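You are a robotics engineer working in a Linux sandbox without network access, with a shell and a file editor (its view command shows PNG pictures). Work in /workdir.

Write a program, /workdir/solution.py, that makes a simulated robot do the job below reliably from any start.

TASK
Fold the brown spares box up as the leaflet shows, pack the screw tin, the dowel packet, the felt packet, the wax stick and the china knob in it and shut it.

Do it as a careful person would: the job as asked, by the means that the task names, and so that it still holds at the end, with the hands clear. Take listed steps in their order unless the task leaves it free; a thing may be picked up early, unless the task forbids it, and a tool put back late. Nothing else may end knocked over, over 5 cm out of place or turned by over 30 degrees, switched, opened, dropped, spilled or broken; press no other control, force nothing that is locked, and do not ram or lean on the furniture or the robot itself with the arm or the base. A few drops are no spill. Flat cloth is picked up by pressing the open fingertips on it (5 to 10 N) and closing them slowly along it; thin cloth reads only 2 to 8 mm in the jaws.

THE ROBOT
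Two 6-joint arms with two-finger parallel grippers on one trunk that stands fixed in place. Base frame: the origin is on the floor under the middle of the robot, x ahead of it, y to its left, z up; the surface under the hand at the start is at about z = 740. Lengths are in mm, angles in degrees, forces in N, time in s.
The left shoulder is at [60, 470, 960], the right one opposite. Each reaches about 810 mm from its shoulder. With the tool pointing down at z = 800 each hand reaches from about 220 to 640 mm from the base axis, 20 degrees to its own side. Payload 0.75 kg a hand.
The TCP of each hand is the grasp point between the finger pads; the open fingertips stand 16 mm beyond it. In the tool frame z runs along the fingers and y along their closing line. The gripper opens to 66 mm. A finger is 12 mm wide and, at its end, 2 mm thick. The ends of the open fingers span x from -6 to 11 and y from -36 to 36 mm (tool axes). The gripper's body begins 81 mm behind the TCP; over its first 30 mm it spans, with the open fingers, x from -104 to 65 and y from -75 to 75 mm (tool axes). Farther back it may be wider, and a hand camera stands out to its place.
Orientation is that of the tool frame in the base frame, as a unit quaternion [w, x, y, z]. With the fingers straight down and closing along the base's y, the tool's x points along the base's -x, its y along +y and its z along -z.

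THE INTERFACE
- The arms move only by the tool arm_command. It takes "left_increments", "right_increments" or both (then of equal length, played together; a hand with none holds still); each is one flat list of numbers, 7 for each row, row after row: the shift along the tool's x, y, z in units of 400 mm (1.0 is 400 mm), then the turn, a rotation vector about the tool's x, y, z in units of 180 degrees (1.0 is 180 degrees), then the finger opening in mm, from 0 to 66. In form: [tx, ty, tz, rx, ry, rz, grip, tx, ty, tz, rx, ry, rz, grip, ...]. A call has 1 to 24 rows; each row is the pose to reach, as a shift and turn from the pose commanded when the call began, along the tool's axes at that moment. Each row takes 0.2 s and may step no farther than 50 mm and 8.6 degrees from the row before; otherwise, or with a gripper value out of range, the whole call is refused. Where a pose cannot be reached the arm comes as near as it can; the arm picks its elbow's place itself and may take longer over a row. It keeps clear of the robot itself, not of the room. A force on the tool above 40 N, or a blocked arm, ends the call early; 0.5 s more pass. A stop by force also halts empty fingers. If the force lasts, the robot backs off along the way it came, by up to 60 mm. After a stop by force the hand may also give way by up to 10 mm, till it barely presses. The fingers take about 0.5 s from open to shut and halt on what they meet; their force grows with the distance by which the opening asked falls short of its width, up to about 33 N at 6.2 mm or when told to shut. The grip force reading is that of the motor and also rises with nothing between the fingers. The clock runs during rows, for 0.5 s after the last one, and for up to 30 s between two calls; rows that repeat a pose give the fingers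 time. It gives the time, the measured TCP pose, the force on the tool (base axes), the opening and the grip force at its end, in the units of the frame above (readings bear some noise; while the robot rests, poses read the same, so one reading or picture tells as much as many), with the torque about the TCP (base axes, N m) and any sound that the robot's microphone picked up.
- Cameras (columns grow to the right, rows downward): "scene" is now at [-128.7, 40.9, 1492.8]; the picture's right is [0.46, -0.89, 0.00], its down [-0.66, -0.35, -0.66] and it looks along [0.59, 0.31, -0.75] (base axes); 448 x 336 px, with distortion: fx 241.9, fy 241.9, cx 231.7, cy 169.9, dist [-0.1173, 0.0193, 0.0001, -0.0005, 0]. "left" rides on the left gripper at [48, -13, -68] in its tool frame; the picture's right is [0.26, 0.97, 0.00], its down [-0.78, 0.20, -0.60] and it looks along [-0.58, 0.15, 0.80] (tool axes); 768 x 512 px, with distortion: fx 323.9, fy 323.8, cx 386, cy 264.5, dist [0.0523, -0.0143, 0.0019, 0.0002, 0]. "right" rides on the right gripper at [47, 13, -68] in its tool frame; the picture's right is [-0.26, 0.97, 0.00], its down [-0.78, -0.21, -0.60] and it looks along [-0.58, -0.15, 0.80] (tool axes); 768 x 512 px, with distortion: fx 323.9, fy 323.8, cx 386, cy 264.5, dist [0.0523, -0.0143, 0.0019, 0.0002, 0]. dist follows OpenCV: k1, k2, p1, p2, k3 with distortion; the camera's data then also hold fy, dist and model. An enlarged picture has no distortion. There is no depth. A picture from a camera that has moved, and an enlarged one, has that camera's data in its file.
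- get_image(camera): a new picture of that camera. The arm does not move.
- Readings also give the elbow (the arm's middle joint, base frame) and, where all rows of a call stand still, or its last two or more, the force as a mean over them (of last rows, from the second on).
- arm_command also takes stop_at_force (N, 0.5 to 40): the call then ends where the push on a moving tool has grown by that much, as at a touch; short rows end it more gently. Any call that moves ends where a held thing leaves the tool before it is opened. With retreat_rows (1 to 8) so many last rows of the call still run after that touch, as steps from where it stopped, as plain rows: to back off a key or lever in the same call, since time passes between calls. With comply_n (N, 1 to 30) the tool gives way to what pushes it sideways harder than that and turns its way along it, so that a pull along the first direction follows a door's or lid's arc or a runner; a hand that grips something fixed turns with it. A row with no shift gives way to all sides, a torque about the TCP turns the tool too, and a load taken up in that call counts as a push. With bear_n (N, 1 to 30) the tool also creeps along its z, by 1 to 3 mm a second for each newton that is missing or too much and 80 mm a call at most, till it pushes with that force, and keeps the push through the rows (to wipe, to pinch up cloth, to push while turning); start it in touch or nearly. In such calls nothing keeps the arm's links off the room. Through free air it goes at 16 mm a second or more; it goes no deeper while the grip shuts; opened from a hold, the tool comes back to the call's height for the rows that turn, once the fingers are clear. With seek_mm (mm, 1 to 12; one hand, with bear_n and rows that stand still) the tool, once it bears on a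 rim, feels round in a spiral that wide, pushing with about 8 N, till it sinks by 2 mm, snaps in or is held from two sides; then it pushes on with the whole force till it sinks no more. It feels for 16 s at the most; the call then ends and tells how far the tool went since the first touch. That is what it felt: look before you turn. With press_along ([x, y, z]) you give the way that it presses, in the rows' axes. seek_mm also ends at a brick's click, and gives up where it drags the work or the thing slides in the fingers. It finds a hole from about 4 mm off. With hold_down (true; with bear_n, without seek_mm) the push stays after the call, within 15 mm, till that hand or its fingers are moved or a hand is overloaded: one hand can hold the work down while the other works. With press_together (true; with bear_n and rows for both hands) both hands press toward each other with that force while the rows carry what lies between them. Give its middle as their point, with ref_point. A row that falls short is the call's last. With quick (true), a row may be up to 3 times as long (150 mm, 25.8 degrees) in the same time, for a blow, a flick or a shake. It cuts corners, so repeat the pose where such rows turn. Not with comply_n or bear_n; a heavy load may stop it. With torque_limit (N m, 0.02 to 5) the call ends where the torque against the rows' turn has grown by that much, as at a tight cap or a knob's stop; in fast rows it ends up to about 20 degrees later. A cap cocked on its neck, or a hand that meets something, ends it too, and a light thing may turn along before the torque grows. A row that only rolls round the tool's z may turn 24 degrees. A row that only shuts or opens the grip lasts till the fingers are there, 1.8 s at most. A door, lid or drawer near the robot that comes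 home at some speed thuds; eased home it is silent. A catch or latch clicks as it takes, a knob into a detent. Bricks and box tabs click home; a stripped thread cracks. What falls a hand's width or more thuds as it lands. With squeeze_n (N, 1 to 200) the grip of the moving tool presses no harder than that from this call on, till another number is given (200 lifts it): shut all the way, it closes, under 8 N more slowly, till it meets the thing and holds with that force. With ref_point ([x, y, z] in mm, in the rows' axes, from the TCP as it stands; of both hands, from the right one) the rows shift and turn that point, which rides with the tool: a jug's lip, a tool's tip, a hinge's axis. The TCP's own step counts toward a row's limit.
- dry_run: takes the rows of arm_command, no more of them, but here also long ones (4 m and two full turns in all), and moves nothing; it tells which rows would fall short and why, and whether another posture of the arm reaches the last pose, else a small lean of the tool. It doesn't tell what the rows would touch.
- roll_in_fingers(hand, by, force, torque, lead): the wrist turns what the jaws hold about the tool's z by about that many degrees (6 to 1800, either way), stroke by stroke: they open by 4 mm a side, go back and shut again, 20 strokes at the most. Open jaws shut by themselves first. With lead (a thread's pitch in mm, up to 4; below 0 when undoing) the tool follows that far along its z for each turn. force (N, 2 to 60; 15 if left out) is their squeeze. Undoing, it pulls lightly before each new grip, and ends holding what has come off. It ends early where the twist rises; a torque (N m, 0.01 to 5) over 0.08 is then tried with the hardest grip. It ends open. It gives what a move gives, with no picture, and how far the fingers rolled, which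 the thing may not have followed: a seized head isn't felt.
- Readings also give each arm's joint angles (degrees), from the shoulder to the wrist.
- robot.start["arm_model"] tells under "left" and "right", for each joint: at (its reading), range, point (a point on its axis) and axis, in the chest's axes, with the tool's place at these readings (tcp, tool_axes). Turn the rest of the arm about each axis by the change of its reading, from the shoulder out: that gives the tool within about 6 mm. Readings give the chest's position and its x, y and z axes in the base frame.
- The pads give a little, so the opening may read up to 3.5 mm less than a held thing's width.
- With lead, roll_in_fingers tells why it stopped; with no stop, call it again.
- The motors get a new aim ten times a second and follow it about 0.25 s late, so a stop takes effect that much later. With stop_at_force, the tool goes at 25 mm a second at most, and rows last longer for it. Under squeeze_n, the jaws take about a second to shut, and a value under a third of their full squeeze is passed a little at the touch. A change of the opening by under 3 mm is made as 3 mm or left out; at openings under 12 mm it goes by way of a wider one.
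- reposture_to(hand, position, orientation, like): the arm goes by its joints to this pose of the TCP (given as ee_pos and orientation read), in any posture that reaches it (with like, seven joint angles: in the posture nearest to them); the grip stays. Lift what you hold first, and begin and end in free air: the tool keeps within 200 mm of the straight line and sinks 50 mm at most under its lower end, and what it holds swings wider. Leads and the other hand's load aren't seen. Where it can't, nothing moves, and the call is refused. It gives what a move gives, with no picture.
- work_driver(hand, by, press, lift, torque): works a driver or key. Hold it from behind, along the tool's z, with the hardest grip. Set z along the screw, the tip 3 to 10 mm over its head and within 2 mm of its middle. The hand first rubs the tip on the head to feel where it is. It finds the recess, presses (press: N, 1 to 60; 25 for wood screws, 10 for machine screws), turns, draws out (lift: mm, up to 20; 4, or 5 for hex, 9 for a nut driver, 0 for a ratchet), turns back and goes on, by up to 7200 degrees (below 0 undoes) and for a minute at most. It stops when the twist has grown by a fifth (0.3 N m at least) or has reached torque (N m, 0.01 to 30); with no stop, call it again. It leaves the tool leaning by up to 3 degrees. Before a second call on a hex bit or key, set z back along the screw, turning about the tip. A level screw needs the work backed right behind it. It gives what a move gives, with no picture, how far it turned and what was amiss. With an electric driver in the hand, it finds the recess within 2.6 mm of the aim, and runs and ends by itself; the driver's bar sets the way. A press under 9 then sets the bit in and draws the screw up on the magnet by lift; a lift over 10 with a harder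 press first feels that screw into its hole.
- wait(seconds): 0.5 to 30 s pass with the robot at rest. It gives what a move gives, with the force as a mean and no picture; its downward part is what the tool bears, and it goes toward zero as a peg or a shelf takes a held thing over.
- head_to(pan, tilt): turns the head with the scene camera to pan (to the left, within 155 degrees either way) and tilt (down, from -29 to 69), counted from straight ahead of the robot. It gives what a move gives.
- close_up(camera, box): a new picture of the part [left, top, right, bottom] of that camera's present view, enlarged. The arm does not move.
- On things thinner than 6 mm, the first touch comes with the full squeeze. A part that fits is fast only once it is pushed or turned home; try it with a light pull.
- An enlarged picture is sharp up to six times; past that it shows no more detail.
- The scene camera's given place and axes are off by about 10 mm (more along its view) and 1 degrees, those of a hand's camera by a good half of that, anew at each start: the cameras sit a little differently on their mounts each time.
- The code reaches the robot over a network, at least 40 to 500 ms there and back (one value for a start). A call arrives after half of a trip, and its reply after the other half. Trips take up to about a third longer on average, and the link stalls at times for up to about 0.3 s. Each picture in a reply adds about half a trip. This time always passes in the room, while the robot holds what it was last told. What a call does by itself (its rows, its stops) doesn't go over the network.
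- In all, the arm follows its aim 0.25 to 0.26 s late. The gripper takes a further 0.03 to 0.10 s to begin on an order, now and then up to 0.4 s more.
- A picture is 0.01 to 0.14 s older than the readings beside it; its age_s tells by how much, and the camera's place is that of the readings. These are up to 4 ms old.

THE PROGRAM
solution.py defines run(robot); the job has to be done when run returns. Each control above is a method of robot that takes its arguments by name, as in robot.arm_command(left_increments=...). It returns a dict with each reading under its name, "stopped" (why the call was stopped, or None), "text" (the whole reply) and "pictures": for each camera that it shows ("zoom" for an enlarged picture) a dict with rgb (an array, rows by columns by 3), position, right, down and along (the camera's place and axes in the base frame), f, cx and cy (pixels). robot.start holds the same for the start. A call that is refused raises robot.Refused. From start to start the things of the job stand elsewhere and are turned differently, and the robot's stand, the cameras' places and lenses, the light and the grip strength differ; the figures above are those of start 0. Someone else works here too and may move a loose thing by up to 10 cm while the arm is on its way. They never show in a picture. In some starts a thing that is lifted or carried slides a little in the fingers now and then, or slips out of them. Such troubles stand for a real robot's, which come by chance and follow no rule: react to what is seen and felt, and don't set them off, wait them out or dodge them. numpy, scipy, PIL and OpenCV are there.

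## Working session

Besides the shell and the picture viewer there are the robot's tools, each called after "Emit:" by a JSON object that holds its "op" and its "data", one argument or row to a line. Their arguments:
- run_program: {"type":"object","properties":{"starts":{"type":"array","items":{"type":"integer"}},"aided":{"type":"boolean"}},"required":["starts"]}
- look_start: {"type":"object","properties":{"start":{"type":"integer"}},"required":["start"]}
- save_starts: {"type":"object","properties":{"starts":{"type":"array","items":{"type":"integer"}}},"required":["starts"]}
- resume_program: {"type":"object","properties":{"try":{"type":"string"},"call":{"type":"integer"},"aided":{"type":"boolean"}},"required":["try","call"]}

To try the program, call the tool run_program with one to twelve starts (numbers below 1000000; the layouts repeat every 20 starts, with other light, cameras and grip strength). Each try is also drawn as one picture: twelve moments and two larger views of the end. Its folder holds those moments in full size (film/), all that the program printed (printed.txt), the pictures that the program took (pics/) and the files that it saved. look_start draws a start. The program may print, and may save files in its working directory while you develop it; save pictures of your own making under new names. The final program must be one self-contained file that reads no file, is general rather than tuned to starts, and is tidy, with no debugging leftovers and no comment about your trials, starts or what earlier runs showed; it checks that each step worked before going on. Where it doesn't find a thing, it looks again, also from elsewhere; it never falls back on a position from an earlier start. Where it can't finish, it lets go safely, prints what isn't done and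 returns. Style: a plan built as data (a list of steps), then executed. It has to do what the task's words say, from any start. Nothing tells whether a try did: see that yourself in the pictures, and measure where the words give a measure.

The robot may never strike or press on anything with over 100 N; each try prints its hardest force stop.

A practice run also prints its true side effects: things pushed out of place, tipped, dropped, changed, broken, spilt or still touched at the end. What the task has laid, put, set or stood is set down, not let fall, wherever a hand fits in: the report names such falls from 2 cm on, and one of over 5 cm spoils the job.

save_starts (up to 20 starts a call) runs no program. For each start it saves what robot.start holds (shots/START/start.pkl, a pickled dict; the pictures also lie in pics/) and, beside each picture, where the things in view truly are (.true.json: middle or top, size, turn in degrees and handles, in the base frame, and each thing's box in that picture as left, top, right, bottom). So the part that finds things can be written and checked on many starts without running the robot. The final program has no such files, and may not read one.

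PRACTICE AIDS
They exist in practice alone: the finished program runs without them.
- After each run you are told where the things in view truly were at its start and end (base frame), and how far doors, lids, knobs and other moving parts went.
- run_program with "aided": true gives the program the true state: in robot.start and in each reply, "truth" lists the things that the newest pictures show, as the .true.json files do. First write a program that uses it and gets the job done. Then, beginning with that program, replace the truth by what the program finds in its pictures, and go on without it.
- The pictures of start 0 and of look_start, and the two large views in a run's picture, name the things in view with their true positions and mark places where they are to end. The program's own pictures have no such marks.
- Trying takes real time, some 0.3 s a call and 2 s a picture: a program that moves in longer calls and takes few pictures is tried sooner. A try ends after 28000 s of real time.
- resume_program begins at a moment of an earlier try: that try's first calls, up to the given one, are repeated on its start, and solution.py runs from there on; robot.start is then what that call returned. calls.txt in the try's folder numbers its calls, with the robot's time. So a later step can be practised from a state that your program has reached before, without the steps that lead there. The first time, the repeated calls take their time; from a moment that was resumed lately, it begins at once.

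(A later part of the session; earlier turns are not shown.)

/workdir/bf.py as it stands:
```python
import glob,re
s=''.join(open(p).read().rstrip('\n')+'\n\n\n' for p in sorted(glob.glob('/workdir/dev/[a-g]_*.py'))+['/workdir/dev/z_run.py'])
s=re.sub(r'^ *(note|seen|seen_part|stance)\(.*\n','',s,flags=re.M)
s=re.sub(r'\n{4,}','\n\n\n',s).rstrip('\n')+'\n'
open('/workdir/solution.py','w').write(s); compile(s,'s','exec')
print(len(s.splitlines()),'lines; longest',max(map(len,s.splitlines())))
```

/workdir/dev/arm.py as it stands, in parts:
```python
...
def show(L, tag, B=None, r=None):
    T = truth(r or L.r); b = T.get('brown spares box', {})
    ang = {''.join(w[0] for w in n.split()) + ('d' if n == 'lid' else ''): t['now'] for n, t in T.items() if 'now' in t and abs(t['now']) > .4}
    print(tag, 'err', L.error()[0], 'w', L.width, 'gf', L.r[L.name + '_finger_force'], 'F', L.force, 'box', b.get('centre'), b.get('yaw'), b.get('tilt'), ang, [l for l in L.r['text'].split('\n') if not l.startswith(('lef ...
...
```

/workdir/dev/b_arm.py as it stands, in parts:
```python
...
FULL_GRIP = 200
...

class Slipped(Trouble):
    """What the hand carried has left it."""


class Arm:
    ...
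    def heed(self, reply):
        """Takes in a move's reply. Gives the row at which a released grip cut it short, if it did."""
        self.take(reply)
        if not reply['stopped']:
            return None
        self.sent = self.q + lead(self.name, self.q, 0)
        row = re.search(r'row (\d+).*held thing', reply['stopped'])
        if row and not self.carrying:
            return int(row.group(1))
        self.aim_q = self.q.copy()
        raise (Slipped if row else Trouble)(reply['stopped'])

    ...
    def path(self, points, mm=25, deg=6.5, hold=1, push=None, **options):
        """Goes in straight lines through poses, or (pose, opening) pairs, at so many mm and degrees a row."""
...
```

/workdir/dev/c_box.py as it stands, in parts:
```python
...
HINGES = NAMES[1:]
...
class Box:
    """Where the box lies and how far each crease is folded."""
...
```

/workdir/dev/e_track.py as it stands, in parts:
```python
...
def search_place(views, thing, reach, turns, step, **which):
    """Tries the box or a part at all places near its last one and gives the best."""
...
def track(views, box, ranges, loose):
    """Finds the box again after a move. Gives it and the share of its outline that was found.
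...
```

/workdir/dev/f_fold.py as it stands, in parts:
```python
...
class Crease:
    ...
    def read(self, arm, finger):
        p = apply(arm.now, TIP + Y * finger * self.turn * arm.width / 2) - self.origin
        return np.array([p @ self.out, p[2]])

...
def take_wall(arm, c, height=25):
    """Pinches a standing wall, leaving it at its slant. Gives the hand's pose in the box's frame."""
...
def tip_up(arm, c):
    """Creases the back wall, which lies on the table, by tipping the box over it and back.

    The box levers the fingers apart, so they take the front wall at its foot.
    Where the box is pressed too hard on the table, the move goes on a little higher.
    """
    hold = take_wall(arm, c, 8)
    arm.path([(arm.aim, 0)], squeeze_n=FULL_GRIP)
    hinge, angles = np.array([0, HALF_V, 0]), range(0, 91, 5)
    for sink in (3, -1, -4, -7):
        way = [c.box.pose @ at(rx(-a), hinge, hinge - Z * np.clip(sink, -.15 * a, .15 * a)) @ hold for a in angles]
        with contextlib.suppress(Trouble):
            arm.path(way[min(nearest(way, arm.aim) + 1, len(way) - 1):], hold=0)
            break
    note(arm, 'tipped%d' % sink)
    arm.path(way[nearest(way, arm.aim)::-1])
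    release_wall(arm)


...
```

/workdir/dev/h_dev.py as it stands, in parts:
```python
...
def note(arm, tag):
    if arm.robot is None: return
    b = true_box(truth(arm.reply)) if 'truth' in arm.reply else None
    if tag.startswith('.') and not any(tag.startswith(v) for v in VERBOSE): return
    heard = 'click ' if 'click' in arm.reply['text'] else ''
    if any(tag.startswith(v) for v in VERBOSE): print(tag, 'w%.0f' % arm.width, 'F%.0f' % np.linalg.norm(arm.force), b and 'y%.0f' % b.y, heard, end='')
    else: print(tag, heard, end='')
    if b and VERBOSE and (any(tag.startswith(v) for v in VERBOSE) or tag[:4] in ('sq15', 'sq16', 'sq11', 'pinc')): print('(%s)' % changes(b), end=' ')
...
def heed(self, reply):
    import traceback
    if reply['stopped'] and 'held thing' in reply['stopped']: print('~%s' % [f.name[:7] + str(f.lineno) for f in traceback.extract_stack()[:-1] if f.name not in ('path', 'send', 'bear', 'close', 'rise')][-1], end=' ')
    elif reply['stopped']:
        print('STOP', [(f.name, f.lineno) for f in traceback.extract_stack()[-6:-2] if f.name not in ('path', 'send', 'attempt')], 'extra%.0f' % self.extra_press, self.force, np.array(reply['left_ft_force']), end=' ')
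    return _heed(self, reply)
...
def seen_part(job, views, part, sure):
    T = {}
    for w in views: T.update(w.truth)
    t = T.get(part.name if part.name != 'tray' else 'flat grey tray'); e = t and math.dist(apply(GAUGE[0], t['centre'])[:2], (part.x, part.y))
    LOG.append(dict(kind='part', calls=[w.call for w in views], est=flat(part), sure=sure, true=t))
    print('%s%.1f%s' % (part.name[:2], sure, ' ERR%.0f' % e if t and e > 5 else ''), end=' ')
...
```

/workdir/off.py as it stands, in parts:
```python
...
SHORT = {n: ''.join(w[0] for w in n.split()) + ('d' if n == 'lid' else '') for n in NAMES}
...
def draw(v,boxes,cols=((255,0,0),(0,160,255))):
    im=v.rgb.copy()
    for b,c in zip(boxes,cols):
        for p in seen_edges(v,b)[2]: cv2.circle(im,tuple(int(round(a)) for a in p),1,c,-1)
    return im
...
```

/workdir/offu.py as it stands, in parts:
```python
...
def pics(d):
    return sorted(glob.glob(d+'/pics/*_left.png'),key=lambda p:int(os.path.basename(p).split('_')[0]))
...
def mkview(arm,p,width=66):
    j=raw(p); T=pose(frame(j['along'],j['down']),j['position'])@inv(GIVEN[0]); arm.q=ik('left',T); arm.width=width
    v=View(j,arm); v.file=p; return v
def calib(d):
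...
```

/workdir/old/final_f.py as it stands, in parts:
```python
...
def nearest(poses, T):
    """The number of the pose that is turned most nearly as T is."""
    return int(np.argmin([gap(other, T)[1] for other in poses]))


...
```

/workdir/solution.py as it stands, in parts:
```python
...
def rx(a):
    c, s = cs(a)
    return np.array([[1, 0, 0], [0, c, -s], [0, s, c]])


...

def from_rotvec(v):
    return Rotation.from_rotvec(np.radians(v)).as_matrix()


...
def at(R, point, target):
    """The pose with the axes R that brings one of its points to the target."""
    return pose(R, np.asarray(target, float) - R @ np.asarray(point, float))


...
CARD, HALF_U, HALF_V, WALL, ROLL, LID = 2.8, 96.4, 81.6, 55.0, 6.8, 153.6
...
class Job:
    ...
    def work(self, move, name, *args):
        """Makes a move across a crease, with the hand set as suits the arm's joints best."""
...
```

```bash
cd /workdir && for d in runs/138* runs/139_*; do echo $d $(stat -c %y $d/solution.py $d/calls.txt $d/pics/$(ls -v $d/pics | grep left.png | head -1) $d/pics/$(ls -v $d/pics | grep left.png | tail -1) $d/film.png | cut -c12-19); done; for r in 130 131 132 133 134 135 136 137; do for d in runs/${r}_*; do echo $d $(stat -c %y $d/solution.py $d/film.png 2>/dev/null| cut -c12-19) $(wc -l < $d/calls.txt); done | sed -n '1p;$p' | uniq; done; sed -n 1555,1602p runs/139_start614/calls.txt | awk '{printf "%s %s %.1f; ", $1, substr($4,1,3), $2-t; t=$2}'; echo; tail -48 runs/139_start619/calls.txt | awk '{printf "%s %s %.1f; ", $1, substr($4,1,3), $2-t; t=$2}'; cat t39.py t40.py t41.py
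```

```text
runs/138_start502 14:27:14 00:00:00 00:00:00 00:00:00 00:00:00
runs/139_start602 15:14:34 00:00:00 00:00:00 00:00:00 00:00:00
runs/139_start605 15:14:33 00:00:00 00:00:00 00:00:00 00:00:00
runs/139_start606 15:14:54 00:00:00 00:00:00 00:00:00 00:00:00
runs/139_start607 15:15:19 00:00:00 00:00:00 00:00:00 00:00:00
runs/139_start608 15:15:16 00:00:00 00:00:00 00:00:00 00:00:00
runs/139_start610 15:14:34 00:00:00 00:00:00 00:00:00 00:00:00
runs/139_start612 15:14:53 00:00:00 00:00:00 00:00:00 00:00:00
runs/139_start613 15:14:54 00:00:00 00:00:00 00:00:00 00:00:00
runs/139_start614 15:14:34 00:00:00 00:00:00 00:00:00 00:00:00
runs/139_start615 15:14:55 00:00:00 00:00:00 00:00:00 00:00:00
runs/139_start617 15:15:20 00:00:00 00:00:00 00:00:00 00:00:00
runs/139_start619 15:15:20 00:00:00 00:00:00 00:00:00 00:00:00
runs/130_start227 11:12:03 00:00:00 995
runs/131_start227 11:37:36 00:00:00 995
runs/132_start300 11:40:00 00:00:00 981
runs/133_start300 11:41:12 00:00:00 825
runs/134_start400 11:43:01 00:00:00 1594
runs/134_start415 11:43:01 00:00:00 1565
runs/135_start229 12:47:47 00:00:00 619
runs/135_start409 12:47:49 00:00:00 626
runs/136_start500 13:18:14 00:00:00 1376
runs/136_start519 13:19:03 00:00:00 1457
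runs/137_*
1555 rep 2307.3; 1556 wai 1.0; 1557 get 0.1; 1558 rep 1.8; 1559 wai 1.1; 1560 get 0.1; 1561 rep 2.7; 1562 wai 1.1; 1563 get 0.0; 1564 rep 8.7; 1565 arm 1.5; 1566 arm 1.6; 1567 arm 3.2; 1568 wai 1.0; 1569 arm 3.2; 1570 arm 1.4; 1571 arm 1.1; 1572 arm 1.2; 1573 rep 1.3; 1574 wai 1.0; 1575 get 0.1; 1576 rep 1.8; 1577 wai 1.0; 1578 get 0.1; 1579 rep 2.7; 1580 wai 1.1; 1581 get 0.0; 1582 arm 2.7; 1583 rep 2.4; 1584 arm 1.6; 1585 arm 1.5; 1586 arm 2.0; 1587 arm 1.4; 1588 arm 1.5; 1589 arm 4.6; 1590 arm 2.5; 1591 arm 1.4; 1592 arm 3.4; 1593 rep 1.8; 1594 wai 1.1; 1595 get 0.0; 1596 rep 1.8; 1597 wai 1.0; 1598 get 0.1; 1599 rep 2.7; 1600 wai 1.1; 1601 get 0.0; 1602 rep 8.7; 
1370 arm 2443.7; 1371 wai 1.4; 1372 arm 3.8; 1373 arm 1.6; 1374 arm 1.5; 1375 arm 1.5; 1376 rep 2.4; 1377 wai 1.4; 1378 get 0.3; 1379 rep 2.7; 1380 wai 1.4; 1381 get 0.4; 1382 rep 2.4; 1383 wai 1.4; 1384 get 0.3; 1385 rep 3.8; 1386 wai 1.3; 1387 get 0.3; 1388 rep 2.2; 1389 wai 1.3; 1390 get 0.3; 1391 rep 3.2; 1392 wai 1.3; 1393 get 0.3; 1394 arm 2.7; 1395 rep 2.9; 1396 arm 1.6; 1397 arm 1.9; 1398 arm 3.0; 1399 arm 3.7; 1400 arm 1.7; 1401 arm 1.6; 1402 arm 5.0; 1403 arm 2.3; 1404 arm 1.8; 1405 arm 4.7; 1406 arm 3.7; 1407 arm 1.0; 1408 rep 1.7; 1409 wai 1.3; 1410 get 0.3; 1411 rep 2.2; 1412 wai 1.3; 1413 get 0.3; 1414 rep 3.2; 1415 wai 1.3; 1416 get 0.4; 1417 rep 5.9; import offu
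from offu import *
s=pickle.load(open('shots/502/start.pkl','rb')); p=s['pictures']['left']; w,x,y,z=s['left_orientation']
T=pose(Rotation.from_quat([x,y,z,w]).as_matrix(),s['left_ee_pos']); G=inv(T)@pose(frame(p['along'],p['down']),p['position'])
print(); print(gap(G,MOUNT['left']))
offu.GIVEN[0]=G
d='runs/136_start502'; arm,box,f=calib(d); print(arm.offset,arm.shift,box.x,box.y,box.yaw,f)
sc=View(raw(d+'/pics/000_scene.png')); b0,_=find_blank(sc); edge=table_edge(sc,b0)-b0.x+box.x; print(edge)
pickle.dump(dict(offset=arm.offset,shift=arm.shift,mount=arm.mount,first=(box.x,box.y,box.yaw),edge=edge),open('s502.pkl','wb'))
from off import *
s=pickle.load(open('s502.pkl','rb')); flat0=dict.fromkeys(HINGES,0.0)
ang={**flat0,**dict.fromkeys(('front wall','wall top','inner wall','left side','right side','left front ear','right front ear'),90),'left back ear':83,'right back ear':83,'left lid wing':88,'right lid wing':88,'lid flap':70}
e=dict(kind='step',i=15,calls=1294,arm=dict(offset=s['offset'],shift=s['shift'],mount=s['mount']),gauge=Box(*s['first']).pose@inv(Box(432,387,-5).pose),ang=ang,
  job=dict(box=('Box',s['edge']+180,s['first'][1]+20,0,ang),first=('Box',*s['first'],flat0),edge=s['edge'],loose={'left back ear','right back ear','lid flap','left lid wing','right lid wing'}))
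pickle.dump([e],open('runs/136_start502/log.pkl','wb'))
from offu import *
import multiprocessing as mp
def f(d):
    try: a,b,q=calib(d); print(d,round(b.x),round(b.y),round(b.yaw),round(q,2),flush=True)
    except Exception as e: print(d,'ERR',e,flush=True)
D=[d for n in (136,134,122,105,100) for d in sorted(glob.glob('runs/%d_start*'%n))]
for d in D: f(d)bash: runs/137_*/calls.txt: No such file or directory
```

```bash
cd /workdir && cat > t49.py <<'E'
from offu import *
A={'front wall':90,'wall top':90,'inner wall':90,'left side':90,'right side':90,'left front ear':90,'right front ear':90,'left back ear':80,'right back ear':80,'lid flap':70,'left lid wing':90,'right lid wing':90}
d='runs/139_start614'; arm,box,f=calib(d); P=pics(d); ims=[]
for first in (1630,1648,1669,1687,1708):
    k=[i for i,p in enumerate(P) if int(os.path.basename(p).split('_')[0])==first][0]
    views=[mkview(arm,p) for p in P[k:k+3]]
    g={'back wall':23,'lid':10} if first<1660 else {'back wall':42,'lid':30}
    b=search_place(views,Box(450,380,0,dict(dict.fromkeys(HINGES,0.0),**A,**g)),120,[0],5)
    b,q=track(views,b,{'back wall':(0,70),'lid':(-3,60),'lid flap':(50,100),'left lid wing':(60,110),'right lid wing':(60,110)},{'back wall','lid','left back ear','right back ear'})
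    print(first,'x%.0f y%.0f yaw%.1f q%.2f'%(b.x,b.y,b.yaw,q),' '.join('%s=%.0f'%(SHORT[n],a) for n,a in b.angles.items()),flush=True)
    if first<1670: ims+=[draw(v,[b]) for v in views]
show(ims,'v/m.png',3,512)
E
python3 t49.py
```

```text
1630 x460 y265 yaw-0.9 q0.45 ls=90 rs=90 lfe=90 rfe=90 lbe=83 rbe=85 fw=90 wt=90 iw=90 bw=57 ld=11 llw=90 rlw=93 lf=63
1648 x443 y432 yaw-0.0 q0.52 ls=90 rs=90 lfe=90 rfe=90 lbe=86 rbe=86 fw=90 wt=90 iw=90 bw=56 ld=10 llw=88 rlw=86 lf=87
1669 x455 y302 yaw-0.8 q0.79 ls=90 rs=90 lfe=90 rfe=90 lbe=89 rbe=85 fw=90 wt=90 iw=90 bw=42 ld=38 llw=87 rlw=87 lf=81
1687 x444 y433 yaw0.2 q0.75 ls=90 rs=90 lfe=90 rfe=90 lbe=85 rbe=84 fw=90 wt=90 iw=90 bw=44 ld=34 llw=82 rlw=87 lf=89
1708 x455 y302 yaw-0.3 q0.80 ls=90 rs=90 lfe=90 rfe=90 lbe=86 rbe=85 fw=90 wt=90 iw=90 bw=42 ld=38 llw=86 rlw=87 lf=80
```

View /workdir/v/m.png

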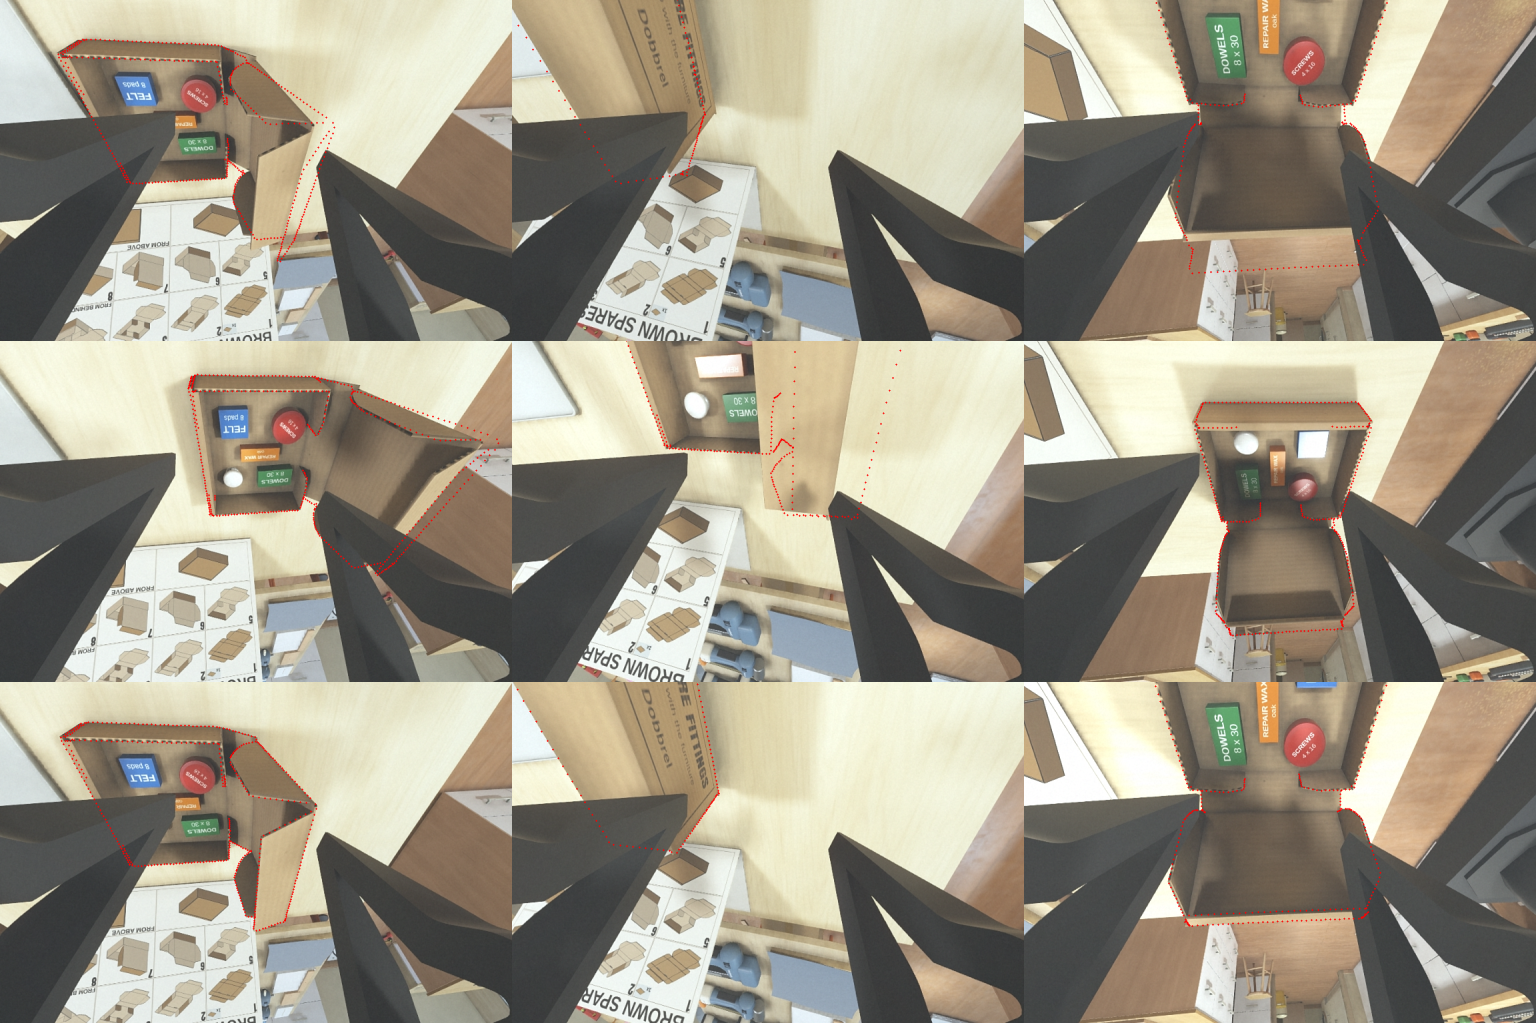

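```bash
cd /workdir && python3 - <<'E'
p='dev/b_arm.py'
s=open(p).read()
s=s.replace('''class Slipped(Trouble):''','''class Blocked(Trouble):
    """A move was stopped by what the arm met."""


class Slipped(Trouble):''')
s=s.replace("raise (Slipped if row else Trouble)(reply['stopped'])","raise (Slipped if row else Blocked)(reply['stopped'])")
open(p,'w').write(s)
p='dev/f_fold.py'
s=open(p).read()
old=s[s.index("    Where the box is pressed too hard on the table, the move goes on"):s.index("    note(arm, 'tipped%d' % sink)")]
new='''    Where the move is stopped, its last part is made again a little higher over the table, and the fold is held.
    """
    hold = take_wall(arm, c, 8)
    arm.path([(arm.aim, 0)], squeeze_n=FULL_GRIP)
    hinge, angles = np.array([0, HALF_V, 0]), range(0, 91, 5)
    for sink, dwell in ((3, 0), (-1, 12), (-4, 12), (-7, 12)):
        way = [c.box.pose @ at(rx(-a), hinge, hinge - Z * np.clip(sink, -.15 * a, .15 * a)) @ hold for a in angles]
        reached = nearest(way, arm.aim)
        again = min(reached + 1, angles.index(65))
        with contextlib.suppress(Blocked):
            arm.path(way[reached:again:-1] + way[again:], hold=dwell)
            break
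'''
s=s.replace(old,new)
open(p,'w').write(s)
E
python3 bf.py; diff old/final_f.py solution.py
cat > t50.py <<'E'
import pickle,itertools,numpy as np
def load(p):
    g={}; exec(compile(open(p).read(),p,'exec'),g); return g
E,F,G=load('old/final_e.py'),load('old/final_f.py'),load('solution.py')
A=dict.fromkeys(('front wall','wall top','inner wall','left side','right side','left front ear','right front ear'),90)
class Robot:
    """Follows the rows exactly; stops the n-th long call at a row."""
    Refused=type('Refused',(Exception,),{})
    def __init__(s,g,stops=()):
        s.g=g; s.q=g['ik']('left',g['pose'](g['DOWN'],(400,400,1000))); s.w=66; s.log=[]; s.stops=list(stops); s.start=s.reply()
    def reply(s,stopped=None):
        return {'left_joint angles':np.insert(s.q,2,0),'left_ee_pos':s.g['fk']('left',s.q)[:3,3],'left_grip_width':max(9,s.w),'left_ft_force':[0,0,0],'text':'','stopped':stopped}
    def wait(s,seconds): return s.reply()
    def reposture_to(s,hand,position,orientation,like): s.q=np.delete(like,2); s.log.append(np.array(like)); return s.reply()
    def arm_command(s,left_increments,**o):
        g=s.g; R=np.reshape(left_increments,(-1,7)); T=g['fk']('left',s.q); s.log.append(R); assert len(R)<=24
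        stop=s.stops.pop(0) if s.stops and len(R)>=12 else None
        for r in R[:stop]:
            s.q=g['ik']('left',T@g['pose'](g['from_rotvec'](r[3:6]*180),r[:3]*400),s.q); s.w=r[6]
        return s.reply('stopped in row %d: the force on the tool passed its limit'%stop if stop else None)
def go(g,x,y,stops=()):
    r=Robot(g,stops); job=g['Job'](r); job.box=g['Box'](x,y,0,{**dict.fromkeys(g['HINGES'],0.0),**A}); job.work(g['tip_up'],'front wall'); return r.log
for x,y in ((444,339),(444,430),(442,394),(450,366),(399,407),(394,447),(446,432),(456,371)):
    e,f,n=(go(g,x,y) for g in (E,F,G))
    print(x,y,'rows e',[len(r) for r in e][4:],'f',[len(r) for r in f][4:],'new',[len(r) for r in n][4:],'same as e:',len(e)==len(n) and all(a.shape==b.shape and np.allclose(a,b,atol=1e-7) for a,b in zip(e,n)))
for stops in ((18,),(13,),(6,),(17,9),(17,9,5,5)):
    print(stops,[len(r) for r in go(G,446,432,stops)][4:],[len(r) for r in go(G,399,407,stops)][4:])
E
python3 t50.py
```

```text
1886 lines; longest 130
207a208,211
> class Blocked(Trouble):
>     """A move was stopped by what the arm met."""
> 
> 
284c288
<         raise (Slipped if row else Trouble)(reply['stopped'])
---
>         raise (Slipped if row else Blocked)(reply['stopped'])
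1298c1302
<     Where the box is pressed too hard on the table, the move goes on a little higher.
---
>     Where the move is stopped, its last part is made again a little higher over the table, and the fold is held.
1303c1307
<     for sink in (3, -1, -4, -7):
---
>     for sink, dwell in ((3, 0), (-1, 12), (-4, 12), (-7, 12)):
1305,1306c1309,1312
<         with contextlib.suppress(Trouble):
<             arm.path(way[min(nearest(way, arm.aim) + 1, len(way) - 1):], hold=0)
---
>         reached = nearest(way, arm.aim)
>         again = min(reached + 1, angles.index(65))
>         with contextlib.suppress(Blocked):
>             arm.path(way[reached:again:-1] + way[again:], hold=dwell)
444 339 rows e [2, 24, 24, 2, 3, 3] f [2, 2, 3, 3] new [2, 24, 24, 2, 3, 3] same as e: True
444 430 rows e [2, 22, 24, 3, 3] f [2, 22, 24, 3, 3] new [2, 22, 24, 3, 3] same as e: True
442 394 rows e [2, 23, 24, 1, 3, 3] f [2, 23, 24, 1, 3, 3] new [2, 23, 24, 1, 3, 3] same as e: True
450 366 rows e [2, 23, 24, 1, 3, 3] f [2, 2, 3, 3] new [2, 23, 24, 1, 3, 3] same as e: True
399 407 rows e [2, 22, 24, 3, 3] f [2, 2, 3, 3] new [2, 22, 24, 3, 3] same as e: True
394 447 rows e [2, 22, 24, 3, 3] f [2, 22, 24, 3, 3] new [2, 22, 24, 3, 3] same as e: True
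446 432 rows e [2, 22, 24, 3, 3] f [2, 22, 24, 3, 3] new [2, 22, 24, 3, 3] same as e: True
456 371 rows e [2, 23, 24, 1, 3, 3] f [2, 2, 3, 3] new [2, 23, 24, 1, 3, 3] same as e: True
(18,) [2, 22, 19, 24, 3, 3] [2, 22, 19, 24, 3, 3]
(13,) [2, 22, 21, 24, 3, 3] [2, 22, 21, 24, 3, 3]
(6,) [2, 22, 24, 3, 24, 3, 3] [2, 22, 24, 4, 24, 3, 3]
(17, 9) [2, 22, 18, 23, 24, 3, 3] [2, 22, 18, 23, 24, 3, 3]
(17, 9, 5, 5) [2, 22, 18, 23, 19, 22, 3, 3] [2, 22, 18, 23, 19, 22, 3, 3]
```

```bash
cd /workdir && cp solution.py old/final_g.py && grep -c "note(\|seen_part(\|pickle\|truth" solution.py
```

```text
0
```

Emit:
{"op": "run_program", "data": {
  "starts": [701,702,703,706,707,708,711,712,714,715,717,718],
  "aided": false
}}

```text
start 701: the program ran to its end; ended at 2325 s after 1479 calls; force stops 0; side effects: none; picture: runs/140_start701/film.png
truly, at the start (base frame, mm): brown spares box middle [451.0, 396.0, 741.0], turned 6.0 degrees; screw tin middle [453.0, 96.0, 753.0], turned -96.0 degrees; brown spares box inside top [451.0, 397.0, 743.0], turned 6.0 degrees; dowel packet middle [359.0, 80.0, 753.0], turned -90.0 degrees; felt packet middle [442.0, 12.0, 752.0], turned -104.0 degrees; wax stick middle [347.0, -35.0, 752.0], turned -101.0 degrees; china knob middle [437.0, -66.0, 756.0], turned -96.0 degrees; flat grey tray middle [399.0, 18.0, 745.0], turned -96.0 degrees; brown spares box inner wall middle [469.0, 226.0, 741.0], turned to -0.0 degrees (shut 90.0, open 0.0); brown spares box left front ear middle [339.0, 276.0, 741.0], turned to -0.0 degrees (shut 90.0, open 0.0); brown spares box wall top middle [466.0, 256.0, 741.0], turned to -0.0 degrees (shut 90.0, open 0.0); brown spares box left side middle [328.0, 383.0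, 741.0], turned to 0.0 degrees (shut 90.0, open 0.0); brown spares box front wall middle [463.0, 287.0, 741.0], turned to -0.0 degrees (shut 90.0, open 0.0); brown spares box left back ear middle [317.0, 490.0, 741.0], turned to 0.0 degrees (shut 90.0, open 0.0); brown spares box back wall middle [440.0, 504.0, 741.0], turned to -0.0 degrees (shut 90.0, open 0.0)
truly, at the end (base frame, mm): brown spares box left lid wing middle [357.0, 418.0, 776.0], turned to 88.0 degrees (shut 90.0, open 0.0); brown spares box lid middle [450.0, 420.0, 797.0], turned to 91.9 degrees (shut 90.0, open 0.0); brown spares box back wall middle [451.0, 496.0, 769.0], turned to 87.7 degrees (shut 90.0, open 0.0); brown spares box left side middle [353.0, 415.0, 769.0], turned to 89.4 degrees (shut 90.0, open 0.0); brown spares box wall top middle [448.0, 335.0, 797.0], turned to 75.9 degrees (shut 90.0, open 0.0); brown spares box lid flap middle [448.0, 343.0, 774.0], turned to 87.8 degrees (shut 90.0, open 0.0); brown spares box inner wall middle [448.0, 339.0, 771.0], turned to 103.2 degrees (shut 90.0, open 0.0); brown spares box right lid wing middle [541.0, 415.0, 776.0], turned to 90.7 degrees (shut 90.0, open 0.0); brown spares box front wall middle [448.0, 332.0, 769.0], turned to 89.7 degrees (shut 90.0, open 0.0); brown spares box right side middle [546.0, 412.0, 769.0], turned to 89.4 degrees (shut 90.0, open 0.0)
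truly, parts that move: brown spares box inner wall turns from 90 (shut) to 0 (open) degrees: -0 at the start, -1.4 to 110.5 on the way, 103.2 at the end; brown spares box left front ear turns from 90 (shut) to 0 (open) degrees: -0 at the start, -34.2 to 153.2 on the way, 89.6 at the end; brown spares box wall top turns from 90 (shut) to 0 (open) degrees: -0 at the start, -0 to 85.5 on the way, 75.9 at the end; brown spares box left side turns from 90 (shut) to 0 (open) degrees: 0 at the start, 0 to 148.4 on the way, 89.4 at the end; brown spares box front wall turns from 90 (shut) to 0 (open) degrees: -0 at the start, -0.9 to 111.6 on the way, 89.7 at the end; brown spares box left back ear turns from 90 (shut) to 0 (open) degrees: 0 at the start, -34.1 to 142.5 on the way, 89.5 at the end; brown spares box back wall turns from 90 (shut) to 0 (open) degrees: -0 at the start, -0.3 to 87.7 on the way, 87.7 at the end; brown spares box left lid wing turns from 90 (shut) to 0 (open) degrees: 0 at the start, 0 to 156.6 on the way, 88 at the end
Backing off from move_part: the fingers met something above the screw tin
The box is folded, packed and shut.

start 702: the program ran to its end; ended at 2848 s after 1740 calls; force stops 0; side effects: none; picture: runs/140_start702/film.png
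truly, at the start (base frame, mm): brown spares box middle [432.0, 387.0, 741.0], turned -5.0 degrees; screw tin middle [475.0, -79.0, 753.0], turned 132.0 degrees; brown spares box inside top [432.0, 389.0, 743.0], turned -5.0 degrees; dowel packet middle [527.0, 1.0, 753.0], turned 138.0 degrees; felt packet middle [420.0, -14.0, 752.0], turned 124.0 degrees; wax stick middle [450.0, 88.0, 752.0], turned 127.0 degrees; china knob middle [366.0, 43.0, 756.0], turned 132.0 degrees; brown spares box left front ear middle [299.0, 290.0, 741.0], turned to -0.0 degrees (shut 90.0, open 0.0); brown spares box left side middle [308.0, 397.0, 741.0], turned to 0.0 degrees (shut 90.0, open 0.0); brown spares box front wall middle [423.0, 278.0, 741.0], turned to -0.0 degrees (shut 90.0, open 0.0); brown spares box wall top middle [420.0, 248.0, 741.0], turned to -0.0 degrees (shut 90.0, open 0.0); brown spares box inner wall middle [418.0, 217.0, 741.0], turned to -0.0 degrees (shut 90.0, open 0.0); brown spares box left back ear middle [317.0, 504.0, 741.0], turned to 0.0 degrees (shut 90.0, open 0.0); brown spares box back wall middle [441.0, 496.0, 741.0], turned to -0.0 degrees (shut 90.0, open 0.0); brown spares box right front ear middle [547.0, 270.0, 741.0], turned to -0.0 degrees (shut 90.0, open 0.0); brown spares box right side middle [555.0, 377.0, 741.0], turned to 0.0 degrees (shut 90.0, open 0.0)
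truly, at the end (base frame, mm): brown spares box lid middle [450.0, 407.0, 796.0], turned to 92.6 degrees (shut 90.0, open 0.0); brown spares box back wall middle [450.0, 482.0, 769.0], turned to 87.7 degrees (shut 90.0, open 0.0); brown spares box left lid wing middle [357.0, 403.0, 775.0], turned to 88.1 degrees (shut 90.0, open 0.0); brown spares box left side middle [353.0, 400.0, 769.0], turned to 89.4 degrees (shut 90.0, open 0.0); brown spares box wall top middle [450.0, 321.0, 796.0], turned to 91.9 degrees (shut 90.0, open 0.0); brown spares box lid flap middle [450.0, 329.0, 773.0], turned to 87.2 degrees (shut 90.0, open 0.0); brown spares box right lid wing middle [541.0, 403.0, 775.0], turned to 90.8 degrees (shut 90.0, open 0.0); brown spares box inner wall middle [450.0, 325.0, 769.0], turned to 87.3 degrees (shut 90.0, open 0.0); brown spares box right side middle [547.0, 400.0, 769.0], turned to 89.4 degrees (shut 90.0, open 0.0); brown spares box front wall middle [450.0, 318.0, 769.0], turned to 89.5 degrees (shut 90.0, open 0.0)
truly, parts that move: brown spares box left front ear turns from 90 (shut) to 0 (open) degrees: -0 at the start, -44.5 to 153.1 on the way, 89.6 at the end; brown spares box left side turns from 90 (shut) to 0 (open) degrees: 0 at the start, 0 to 151 on the way, 89.4 at the end; brown spares box front wall turns from 90 (shut) to 0 (open) degrees: -0 at the start, -0.1 to 110.6 on the way, 89.5 at the end; brown spares box wall top turns from 90 (shut) to 0 (open) degrees: -0 at the start, -0 to 143.7 on the way, 91.9 at the end; brown spares box inner wall turns from 90 (shut) to 0 (open) degrees: -0 at the start, -1.4 to 107.7 on the way, 87.3 at the end; brown spares box left back ear turns from 90 (shut) to 0 (open)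 degrees: 0 at the start, -44.4 to 142.8 on the way, 89.5 at the end; brown spares box back wall turns from 90 (shut) to 0 (open) degrees: -0 at the start, -2 to 87.7 on the way, 87.7 at the end; brown spares box right front ear turns from 90 (shut) to 0 (open) degrees: -0 at the start, -37.5 to 153.1 on the way, 89.6 at the end
The box is folded, packed and shut.

start 703: the program ran to its end; ended at 2706 s after 1401 calls; force stops 0; side effects: none; picture: runs/140_start703/film.png
truly, at the start (base frame, mm): brown spares box middle [455.0, 399.0, 741.0], turned -17.0 degrees; screw tin middle [462.0, 111.0, 753.0], turned -85.0 degrees; brown spares box inside top [456.0, 400.0, 743.0], turned -17.0 degrees; dowel packet middle [373.0, 78.0, 753.0], turned -79.0 degrees; felt packet middle [468.0, 27.0, 752.0], turned -93.0 degrees; wax stick middle [384.0, -38.0, 752.0], turned -90.0 degrees; china knob middle [477.0, -51.0, 756.0], turned -85.0 degrees; flat grey tray middle [424.0, 24.0, 745.0], turned -85.0 degrees; brown spares box left front ear middle [305.0, 331.0, 741.0], turned to -0.0 degrees (shut 90.0, open 0.0); brown spares box inner wall middle [406.0, 235.0, 741.0], turned to -0.0 degrees (shut 90.0, open 0.0); brown spares box wall top middle [415.0, 264.0, 741.0], turned to -0.0 degrees (shut 90.0, open 0.0); brown spares box front wall middle [424.0, 294.0, 741.0], turned to -0.0 degrees (shut 90.0, open 0.0); brown spares box left side middle [336.0, 434.0, 741.0], turned to 0.0 degrees (shut 90.0, open 0.0); brown spares box right front ear middle [543.0, 260.0, 741.0], turned to -0.0 degrees (shut 90.0, open 0.0); brown spares box left back ear middle [367.0, 537.0, 741.0], turned to 0.0 degrees (shut 90.0, open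 0.0); brown spares box right side middle [574.0, 363.0, 741.0], turned to 0.0 degrees (shut 90.0, open 0.0)
truly, at the end (base frame, mm): brown spares box left lid wing middle [359.0, 423.0, 774.0], turned to 91.9 degrees (shut 90.0, open 0.0); brown spares box lid middle [450.0, 425.0, 795.0], turned to 93.1 degrees (shut 90.0, open 0.0); brown spares box back wall middle [451.0, 501.0, 769.0], turned to 87.8 degrees (shut 90.0, open 0.0); brown spares box left side middle [353.0, 419.0, 769.0], turned to 89.6 degrees (shut 90.0, open 0.0); brown spares box wall top middle [450.0, 339.0, 796.0], turned to 93.5 degrees (shut 90.0, open 0.0); brown spares box lid flap middle [450.0, 348.0, 771.0], turned to 86.7 degrees (shut 90.0, open 0.0); brown spares box inner wall middle [450.0, 343.0, 769.0], turned to 85.7 degrees (shut 90.0, open 0.0); brown spares box right lid wing middle [542.0, 421.0, 774.0], turned to 91.2 degrees (shut 90.0, open 0.0); brown spares box front wall middle [450.0, 336.0, 769.0], turned to 89.5 degrees (shut 90.0, open 0.0); brown spares box right side middle [547.0, 417.0, 769.0], turned to 89.6 degrees (shut 90.0, open 0.0)
truly, parts that move: brown spares box left front ear turns from 90 (shut) to 0 (open) degrees: -0 at the start, -40.8 to 150.9 on the way, 89.6 at the end; brown spares box inner wall turns from 90 (shut) to 0 (open) degrees: -0 at the start, -1.3 to 108.8 on the way, 85.7 at the end; brown spares box wall top turns from 90 (shut) to 0 (open) degrees: -0 at the start, -0 to 152.1 on the way, 93.5 at the end; brown spares box front wall turns from 90 (shut) to 0 (open) degrees: -0 at the start, -0.1 to 109.7 on the way, 89.5 at the end; brown spares box left side turns from 90 (shut) to 0 (open) degrees: 0 at the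 start, 0 to 150 on the way, 89.6 at the end; brown spares box right front ear turns from 90 (shut) to 0 (open) degrees: -0 at the start, -41.3 to 150.9 on the way, 89.6 at the end; brown spares box left back ear turns from 90 (shut) to 0 (open) degrees: 0 at the start, -40.7 to 143.6 on the way, 89.5 at the end; brown spares box right side turns from 90 (shut) to 0 (open) degrees: 0 at the start, 0 to 151.3 on the way, 89.6 at the end
Backing off from move_part: stopped in row 6 (left hand): the held thing left the tool; the commanded pose is now the measured one
The box is folded, packed and shut.

start 706: the program ran to its end; ended at 2578 s after 1547 calls; force stops 0; side effects: none; picture: runs/140_start706/film.png
truly, at the start (base frame, mm): brown spares box middle [484.0, 311.0, 741.0], turned 5.0 degrees; screw tin middle [525.0, -54.0, 753.0], turned 179.0 degrees; brown spares box inside top [484.0, 313.0, 743.0], turned 5.0 degrees; dowel packet middle [502.0, 39.0, 753.0], turned -175.0 degrees; felt packet middle [440.0, -50.0, 752.0], turned 171.0 degrees; wax stick middle [386.0, 41.0, 752.0], turned 174.0 degrees; china knob middle [362.0, -51.0, 756.0], turned 179.0 degrees; flat grey tray middle [443.0, -6.0, 745.0], turned 179.0 degrees; brown spares box left front ear middle [370.0, 193.0, 741.0], turned to -0.0 degrees (shut 90.0, open 0.0); brown spares box inner wall middle [500.0, 141.0, 741.0], turned to -0.0 degrees (shut 90.0, open 0.0); brown spares box left side middle [360.0, 300.0, 741.0], turned to 0.0 degrees (shut 90.0, open 0.0); brown spares box wall top middle [497.0, 171.0, 741.0], turned to -0.0 degrees (shut 90.0, open 0.0); brown spares box left back ear middle [351.0, 407.0, 741.0], turned to 0.0 degrees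 (shut 90.0, open 0.0); brown spares box back wall middle [474.0, 420.0, 741.0], turned to -0.0 degrees (shut 90.0, open 0.0); brown spares box front wall middle [494.0, 202.0, 741.0], turned to -0.0 degrees (shut 90.0, open 0.0); brown spares box left lid wing middle [351.0, 517.0, 741.0], turned to 0.0 degrees (shut 90.0, open 0.0)
truly, at the end (base frame, mm): brown spares box back wall middle [446.0, 417.0, 769.0], turned to 87.8 degrees (shut 90.0, open 0.0); brown spares box lid middle [447.0, 341.0, 795.0], turned to 93.4 degrees (shut 90.0, open 0.0); brown spares box left lid wing middle [355.0, 337.0, 774.0], turned to 90.0 degrees (shut 90.0, open 0.0); brown spares box left side middle [350.0, 333.0, 769.0], turned to 89.8 degrees (shut 90.0, open 0.0); brown spares box right lid wing middle [539.0, 339.0, 774.0], turned to 89.4 degrees (shut 90.0, open 0.0); brown spares box wall top middle [448.0, 255.0, 796.0], turned to 94.0 degrees (shut 90.0, open 0.0); brown spares box right side middle [544.0, 335.0, 769.0], turned to 89.7 degrees (shut 90.0, open 0.0); brown spares box lid flap middle [448.0, 264.0, 770.0], turned to 86.4 degrees (shut 90.0, open 0.0); brown spares box inner wall middle [448.0, 259.0, 769.0], turned to 85.2 degrees (shut 90.0, open 0.0)
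truly, parts that move: brown spares box left front ear turns from 90 (shut) to 0 (open) degrees: -0 at the start, -41.1 to 152.4 on the way, 89.6 at the end; brown spares box inner wall turns from 90 (shut) to 0 (open) degrees: -0 at the start, -1.4 to 106.6 on the way, 85.2 at the end; brown spares box left side turns from 90 (shut) to 0 (open) degrees: 0 at the start, 0 to 150 on the way, 89.8 at the end; brown spares box wall top turns from 90 (shut) to 0 (open) degrees: -0 at the start, -0 to 150.1 on the way, 94 at the end; brown spares box left back ear turns from 90 (shut) to 0 (open) degrees: 0 at the start, -41 to 146.8 on the way, 89.5 at the end; brown spares box back wall turns from 90 (shut) to 0 (open) degrees: -0 at the start, -2.6 to 87.8 on the way, 87.8 at the end; brown spares box front wall turns from 90 (shut) to 0 (open) degrees: -0 at the start, -0.1 to 110.4 on the way, 89.5 at the end; brown spares box left lid wing turns from 90 (shut) to 0 (open) degrees: 0 at the start, 0 to 156.4 on the way, 90 at the end
The box is folded, packed and shut.

start 707: the program ran to its end; ended at 2570 s after 1484 calls; force stops 0; side effects: none; picture: runs/140_start707/film.png
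truly, at the start (base frame, mm): brown spares box middle [423.0, 401.0, 741.0], turned 30.0 degrees; screw tin middle [457.0, 99.0, 753.0], turned -93.0 degrees; brown spares box inside top [423.0, 403.0, 743.0], turned 30.0 degrees; dowel packet middle [363.0, 80.0, 753.0], turned -87.0 degrees; felt packet middle [450.0, 15.0, 752.0], turned -101.0 degrees; wax stick middle [357.0, -36.0, 752.0], turned -98.0 degrees; china knob middle [447.0, -63.0, 756.0], turned -93.0 degrees; flat grey tray middle [406.0, 19.0, 745.0], turned -93.0 degrees; brown spares box left side middle [316.0, 339.0, 741.0], turned to 0.0 degrees (shut 90.0, open 0.0); brown spares box left front ear middle [370.0, 246.0, 741.0], turned to -0.0 degrees (shut 90.0, open 0.0); brown spares box front wall middle [478.0, 306.0, 741.0], turned to -0.0 degrees (shut 90.0, open 0.0); brown spares box left back ear middle [262.0, 432.0, 741.0], turned to 0.0 degrees (shut 90.0, open 0.0); brown spares box back wall middle [369.0, 496.0, 741.0], turned to -0.0 degrees (shut 90.0, open 0.0); brown spares box wall top middle [493.0, 280.0, 741.0], turned to -0.0 degrees (shut 90.0, open 0.0); brown spares box inner wall middle [508.0, 253.0, 741.0], turned to -0.0 degrees (shut 90.0, open 0.0); brown spares box right side middle [531.0, 463.0, 741.0], turned to -0.0 degrees (shut 90.0, open 0.0)
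truly, at the end (base frame, mm): brown spares box left lid wing middle [357.0, 418.0, 774.0], turned to 90.1 degrees (shut 90.0, open 0.0); brown spares box lid middle [449.0, 420.0, 795.0], turned to 93.2 degrees (shut 90.0, open 0.0); brown spares box back wall middle [449.0, 496.0, 769.0], turned to 87.8 degrees (shut 90.0, open 0.0); brown spares box left side middle [352.0, 414.0, 769.0], turned to 89.4 degrees (shut 90.0, open 0.0); brown spares box wall top middle [448.0, 335.0, 796.0], turned to 91.5 degrees (shut 90.0, open 0.0); brown spares box lid flap middle [448.0, 343.0, 771.0], turned to 86.6 degrees (shut 90.0, open 0.0); brown spares box inner wall middle [448.0, 339.0, 769.0], turned to 87.7 degrees (shut 90.0, open 0.0); brown spares box right lid wing middle [541.0, 417.0, 774.0], turned to 90.5 degrees (shut 90.0, open 0.0); brown spares box front wall middle [448.0, 331.0, 769.0], turned to 89.5 degrees (shut 90.0, open 0.0); brown spares box right side middle [546.0, 413.0, 769.0], turned to 89.4 degrees (shut 90.0, open 0.0)
truly, parts that move: brown spares box left side turns from 90 (shut) to 0 (open) degrees: 0 at the start, 0 to 150.2 on the way, 89.4 at the end; brown spares box left front ear turns from 90 (shut) to 0 (open) degrees: -0 at the start, -41.9 to 153.4 on the way, 89.6 at the end; brown spares box front wall turns from 90 (shut) to 0 (open) degrees: -0 at the start, -0.1 to 112.8 on the way, 89.5 at the end; brown spares box left back ear turns from 90 (shut) to 0 (open) degrees: 0 at the start, -41.9 to 139.5 on the way, 89.5 at the end; brown spares box back wall turns from 90 (shut) to 0 (open) degrees: -0 at the start, -0.3 to 87.8 on the way, 87.8 at the end; brown spares box wall top turns from 90 (shut) to 0 (open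) degrees: -0 at the start, -0 to 152.5 on the way, 91.5 at the end; brown spares box inner wall turns from 90 (shut) to 0 (open) degrees: -0 at the start, -1.4 to 108.9 on the way, 87.7 at the end; brown spares box right side turns from 90 (shut) to 0 (open) degrees: -0 at the start, -0 to 148.1 on the way, 89.4 at the end
The box is folded, packed and shut.

start 708: the program ran to its end; ended at 2391 s after 1432 calls; force stops 0; side effects: none; picture: runs/140_start708/film.png
truly, at the start (base frame, mm): brown spares box middle [398.0, 423.0, 741.0], turned -24.0 degrees; screw tin middle [463.0, 124.0, 753.0], turned -100.0 degrees; brown spares box inside top [399.0, 424.0, 743.0], turned -24.0 degrees; dowel packet middle [368.0, 116.0, 753.0], turned -94.0 degrees; felt packet middle [446.0, 41.0, 752.0], turned -108.0 degrees; wax stick middle [348.0, 2.0, 752.0], turned -105.0 degrees; china knob middle [434.0, -36.0, 756.0], turned -100.0 degrees; flat grey tray middle [403.0, 51.0, 745.0], turned -100.0 degrees; brown spares box front wall middle [353.0, 323.0, 741.0], turned to -0.0 degrees (shut 90.0, open 0.0); brown spares box wall top middle [341.0, 295.0, 741.0], turned to -0.0 degrees (shut 90.0, open 0.0); brown spares box inner wall middle [328.0, 267.0, 741.0], turned to -0.0 degrees (shut 90.0, open 0.0); brown spares box left front ear middle [241.0, 375.0, 741.0], turned to -0.0 degrees (shut 90.0, open 0.0); brown spares box left side middle [285.0, 473.0, 741.0], turned to 0.0 degrees (shut 90.0, open 0.0); brown spares box right front ear middle [467.0, 274.0, 741.0], turned to -0.0 degrees (shut 90.0, open 0.0); brown spares box right side middle [511.0, 372.0, 741.0], turned to 0.0 degrees (shut 90.0, open 0.0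); brown spares box back wall middle [443.0, 522.0, 741.0], turned to -0.0 degrees (shut 90.0, open 0.0)
truly, at the end (base frame, mm): brown spares box lid middle [400.0, 450.0, 795.0], turned to 92.5 degrees (shut 90.0, open 0.0); brown spares box back wall middle [397.0, 525.0, 769.0], turned to 88.3 degrees (shut 90.0, open 0.0); brown spares box left lid wing middle [308.0, 443.0, 774.0], turned to 90.3 degrees (shut 90.0, open 0.0); brown spares box left side middle [304.0, 440.0, 769.0], turned to 89.4 degrees (shut 90.0, open 0.0); brown spares box wall top middle [403.0, 365.0, 796.0], turned to 90.7 degrees (shut 90.0, open 0.0); brown spares box right lid wing middle [492.0, 450.0, 774.0], turned to 90.8 degrees (shut 90.0, open 0.0); brown spares box lid flap middle [403.0, 373.0, 771.0], turned to 87.4 degrees (shut 90.0, open 0.0); brown spares box right side middle [497.0, 446.0, 769.0], turned to 89.4 degrees (shut 90.0, open 0.0); brown spares box front wall middle [403.0, 361.0, 769.0], turned to 89.5 degrees (shut 90.0, open 0.0)
truly, parts that move: brown spares box front wall turns from 90 (shut) to 0 (open) degrees: -0 at the start, -0.1 to 110.6 on the way, 89.5 at the end; brown spares box wall top turns from 90 (shut) to 0 (open) degrees: -0 at the start, -0 to 152.4 on the way, 90.7 at the end; brown spares box inner wall turns from 90 (shut) to 0 (open) degrees: -0 at the start, -2.1 to 107.2 on the way, 88.6 at the end; brown spares box left front ear turns from 90 (shut) to 0 (open) degrees: -0 at the start, -37.3 to 151.8 on the way, 89.6 at the end; brown spares box left side turns from 90 (shut) to 0 (open) degrees: 0 at the start, 0 to 149.2 on the way, 89.4 at the end; brown spares box right front ear turns from 90 (shut) to 0 (open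) degrees: -0 at the start, -30.7 to 151.9 on the way, 89.6 at the end; brown spares box right side turns from 90 (shut) to 0 (open) degrees: 0 at the start, 0 to 149 on the way, 89.4 at the end; brown spares box back wall turns from 90 (shut) to 0 (open) degrees: -0 at the start, -0.2 to 88.3 on the way, 88.3 at the end
The box is folded, packed and shut.

start 711: the program ran to its end; ended at 2248 s after 1478 calls; force stops 0; side effects: none; picture: runs/140_start711/film.png
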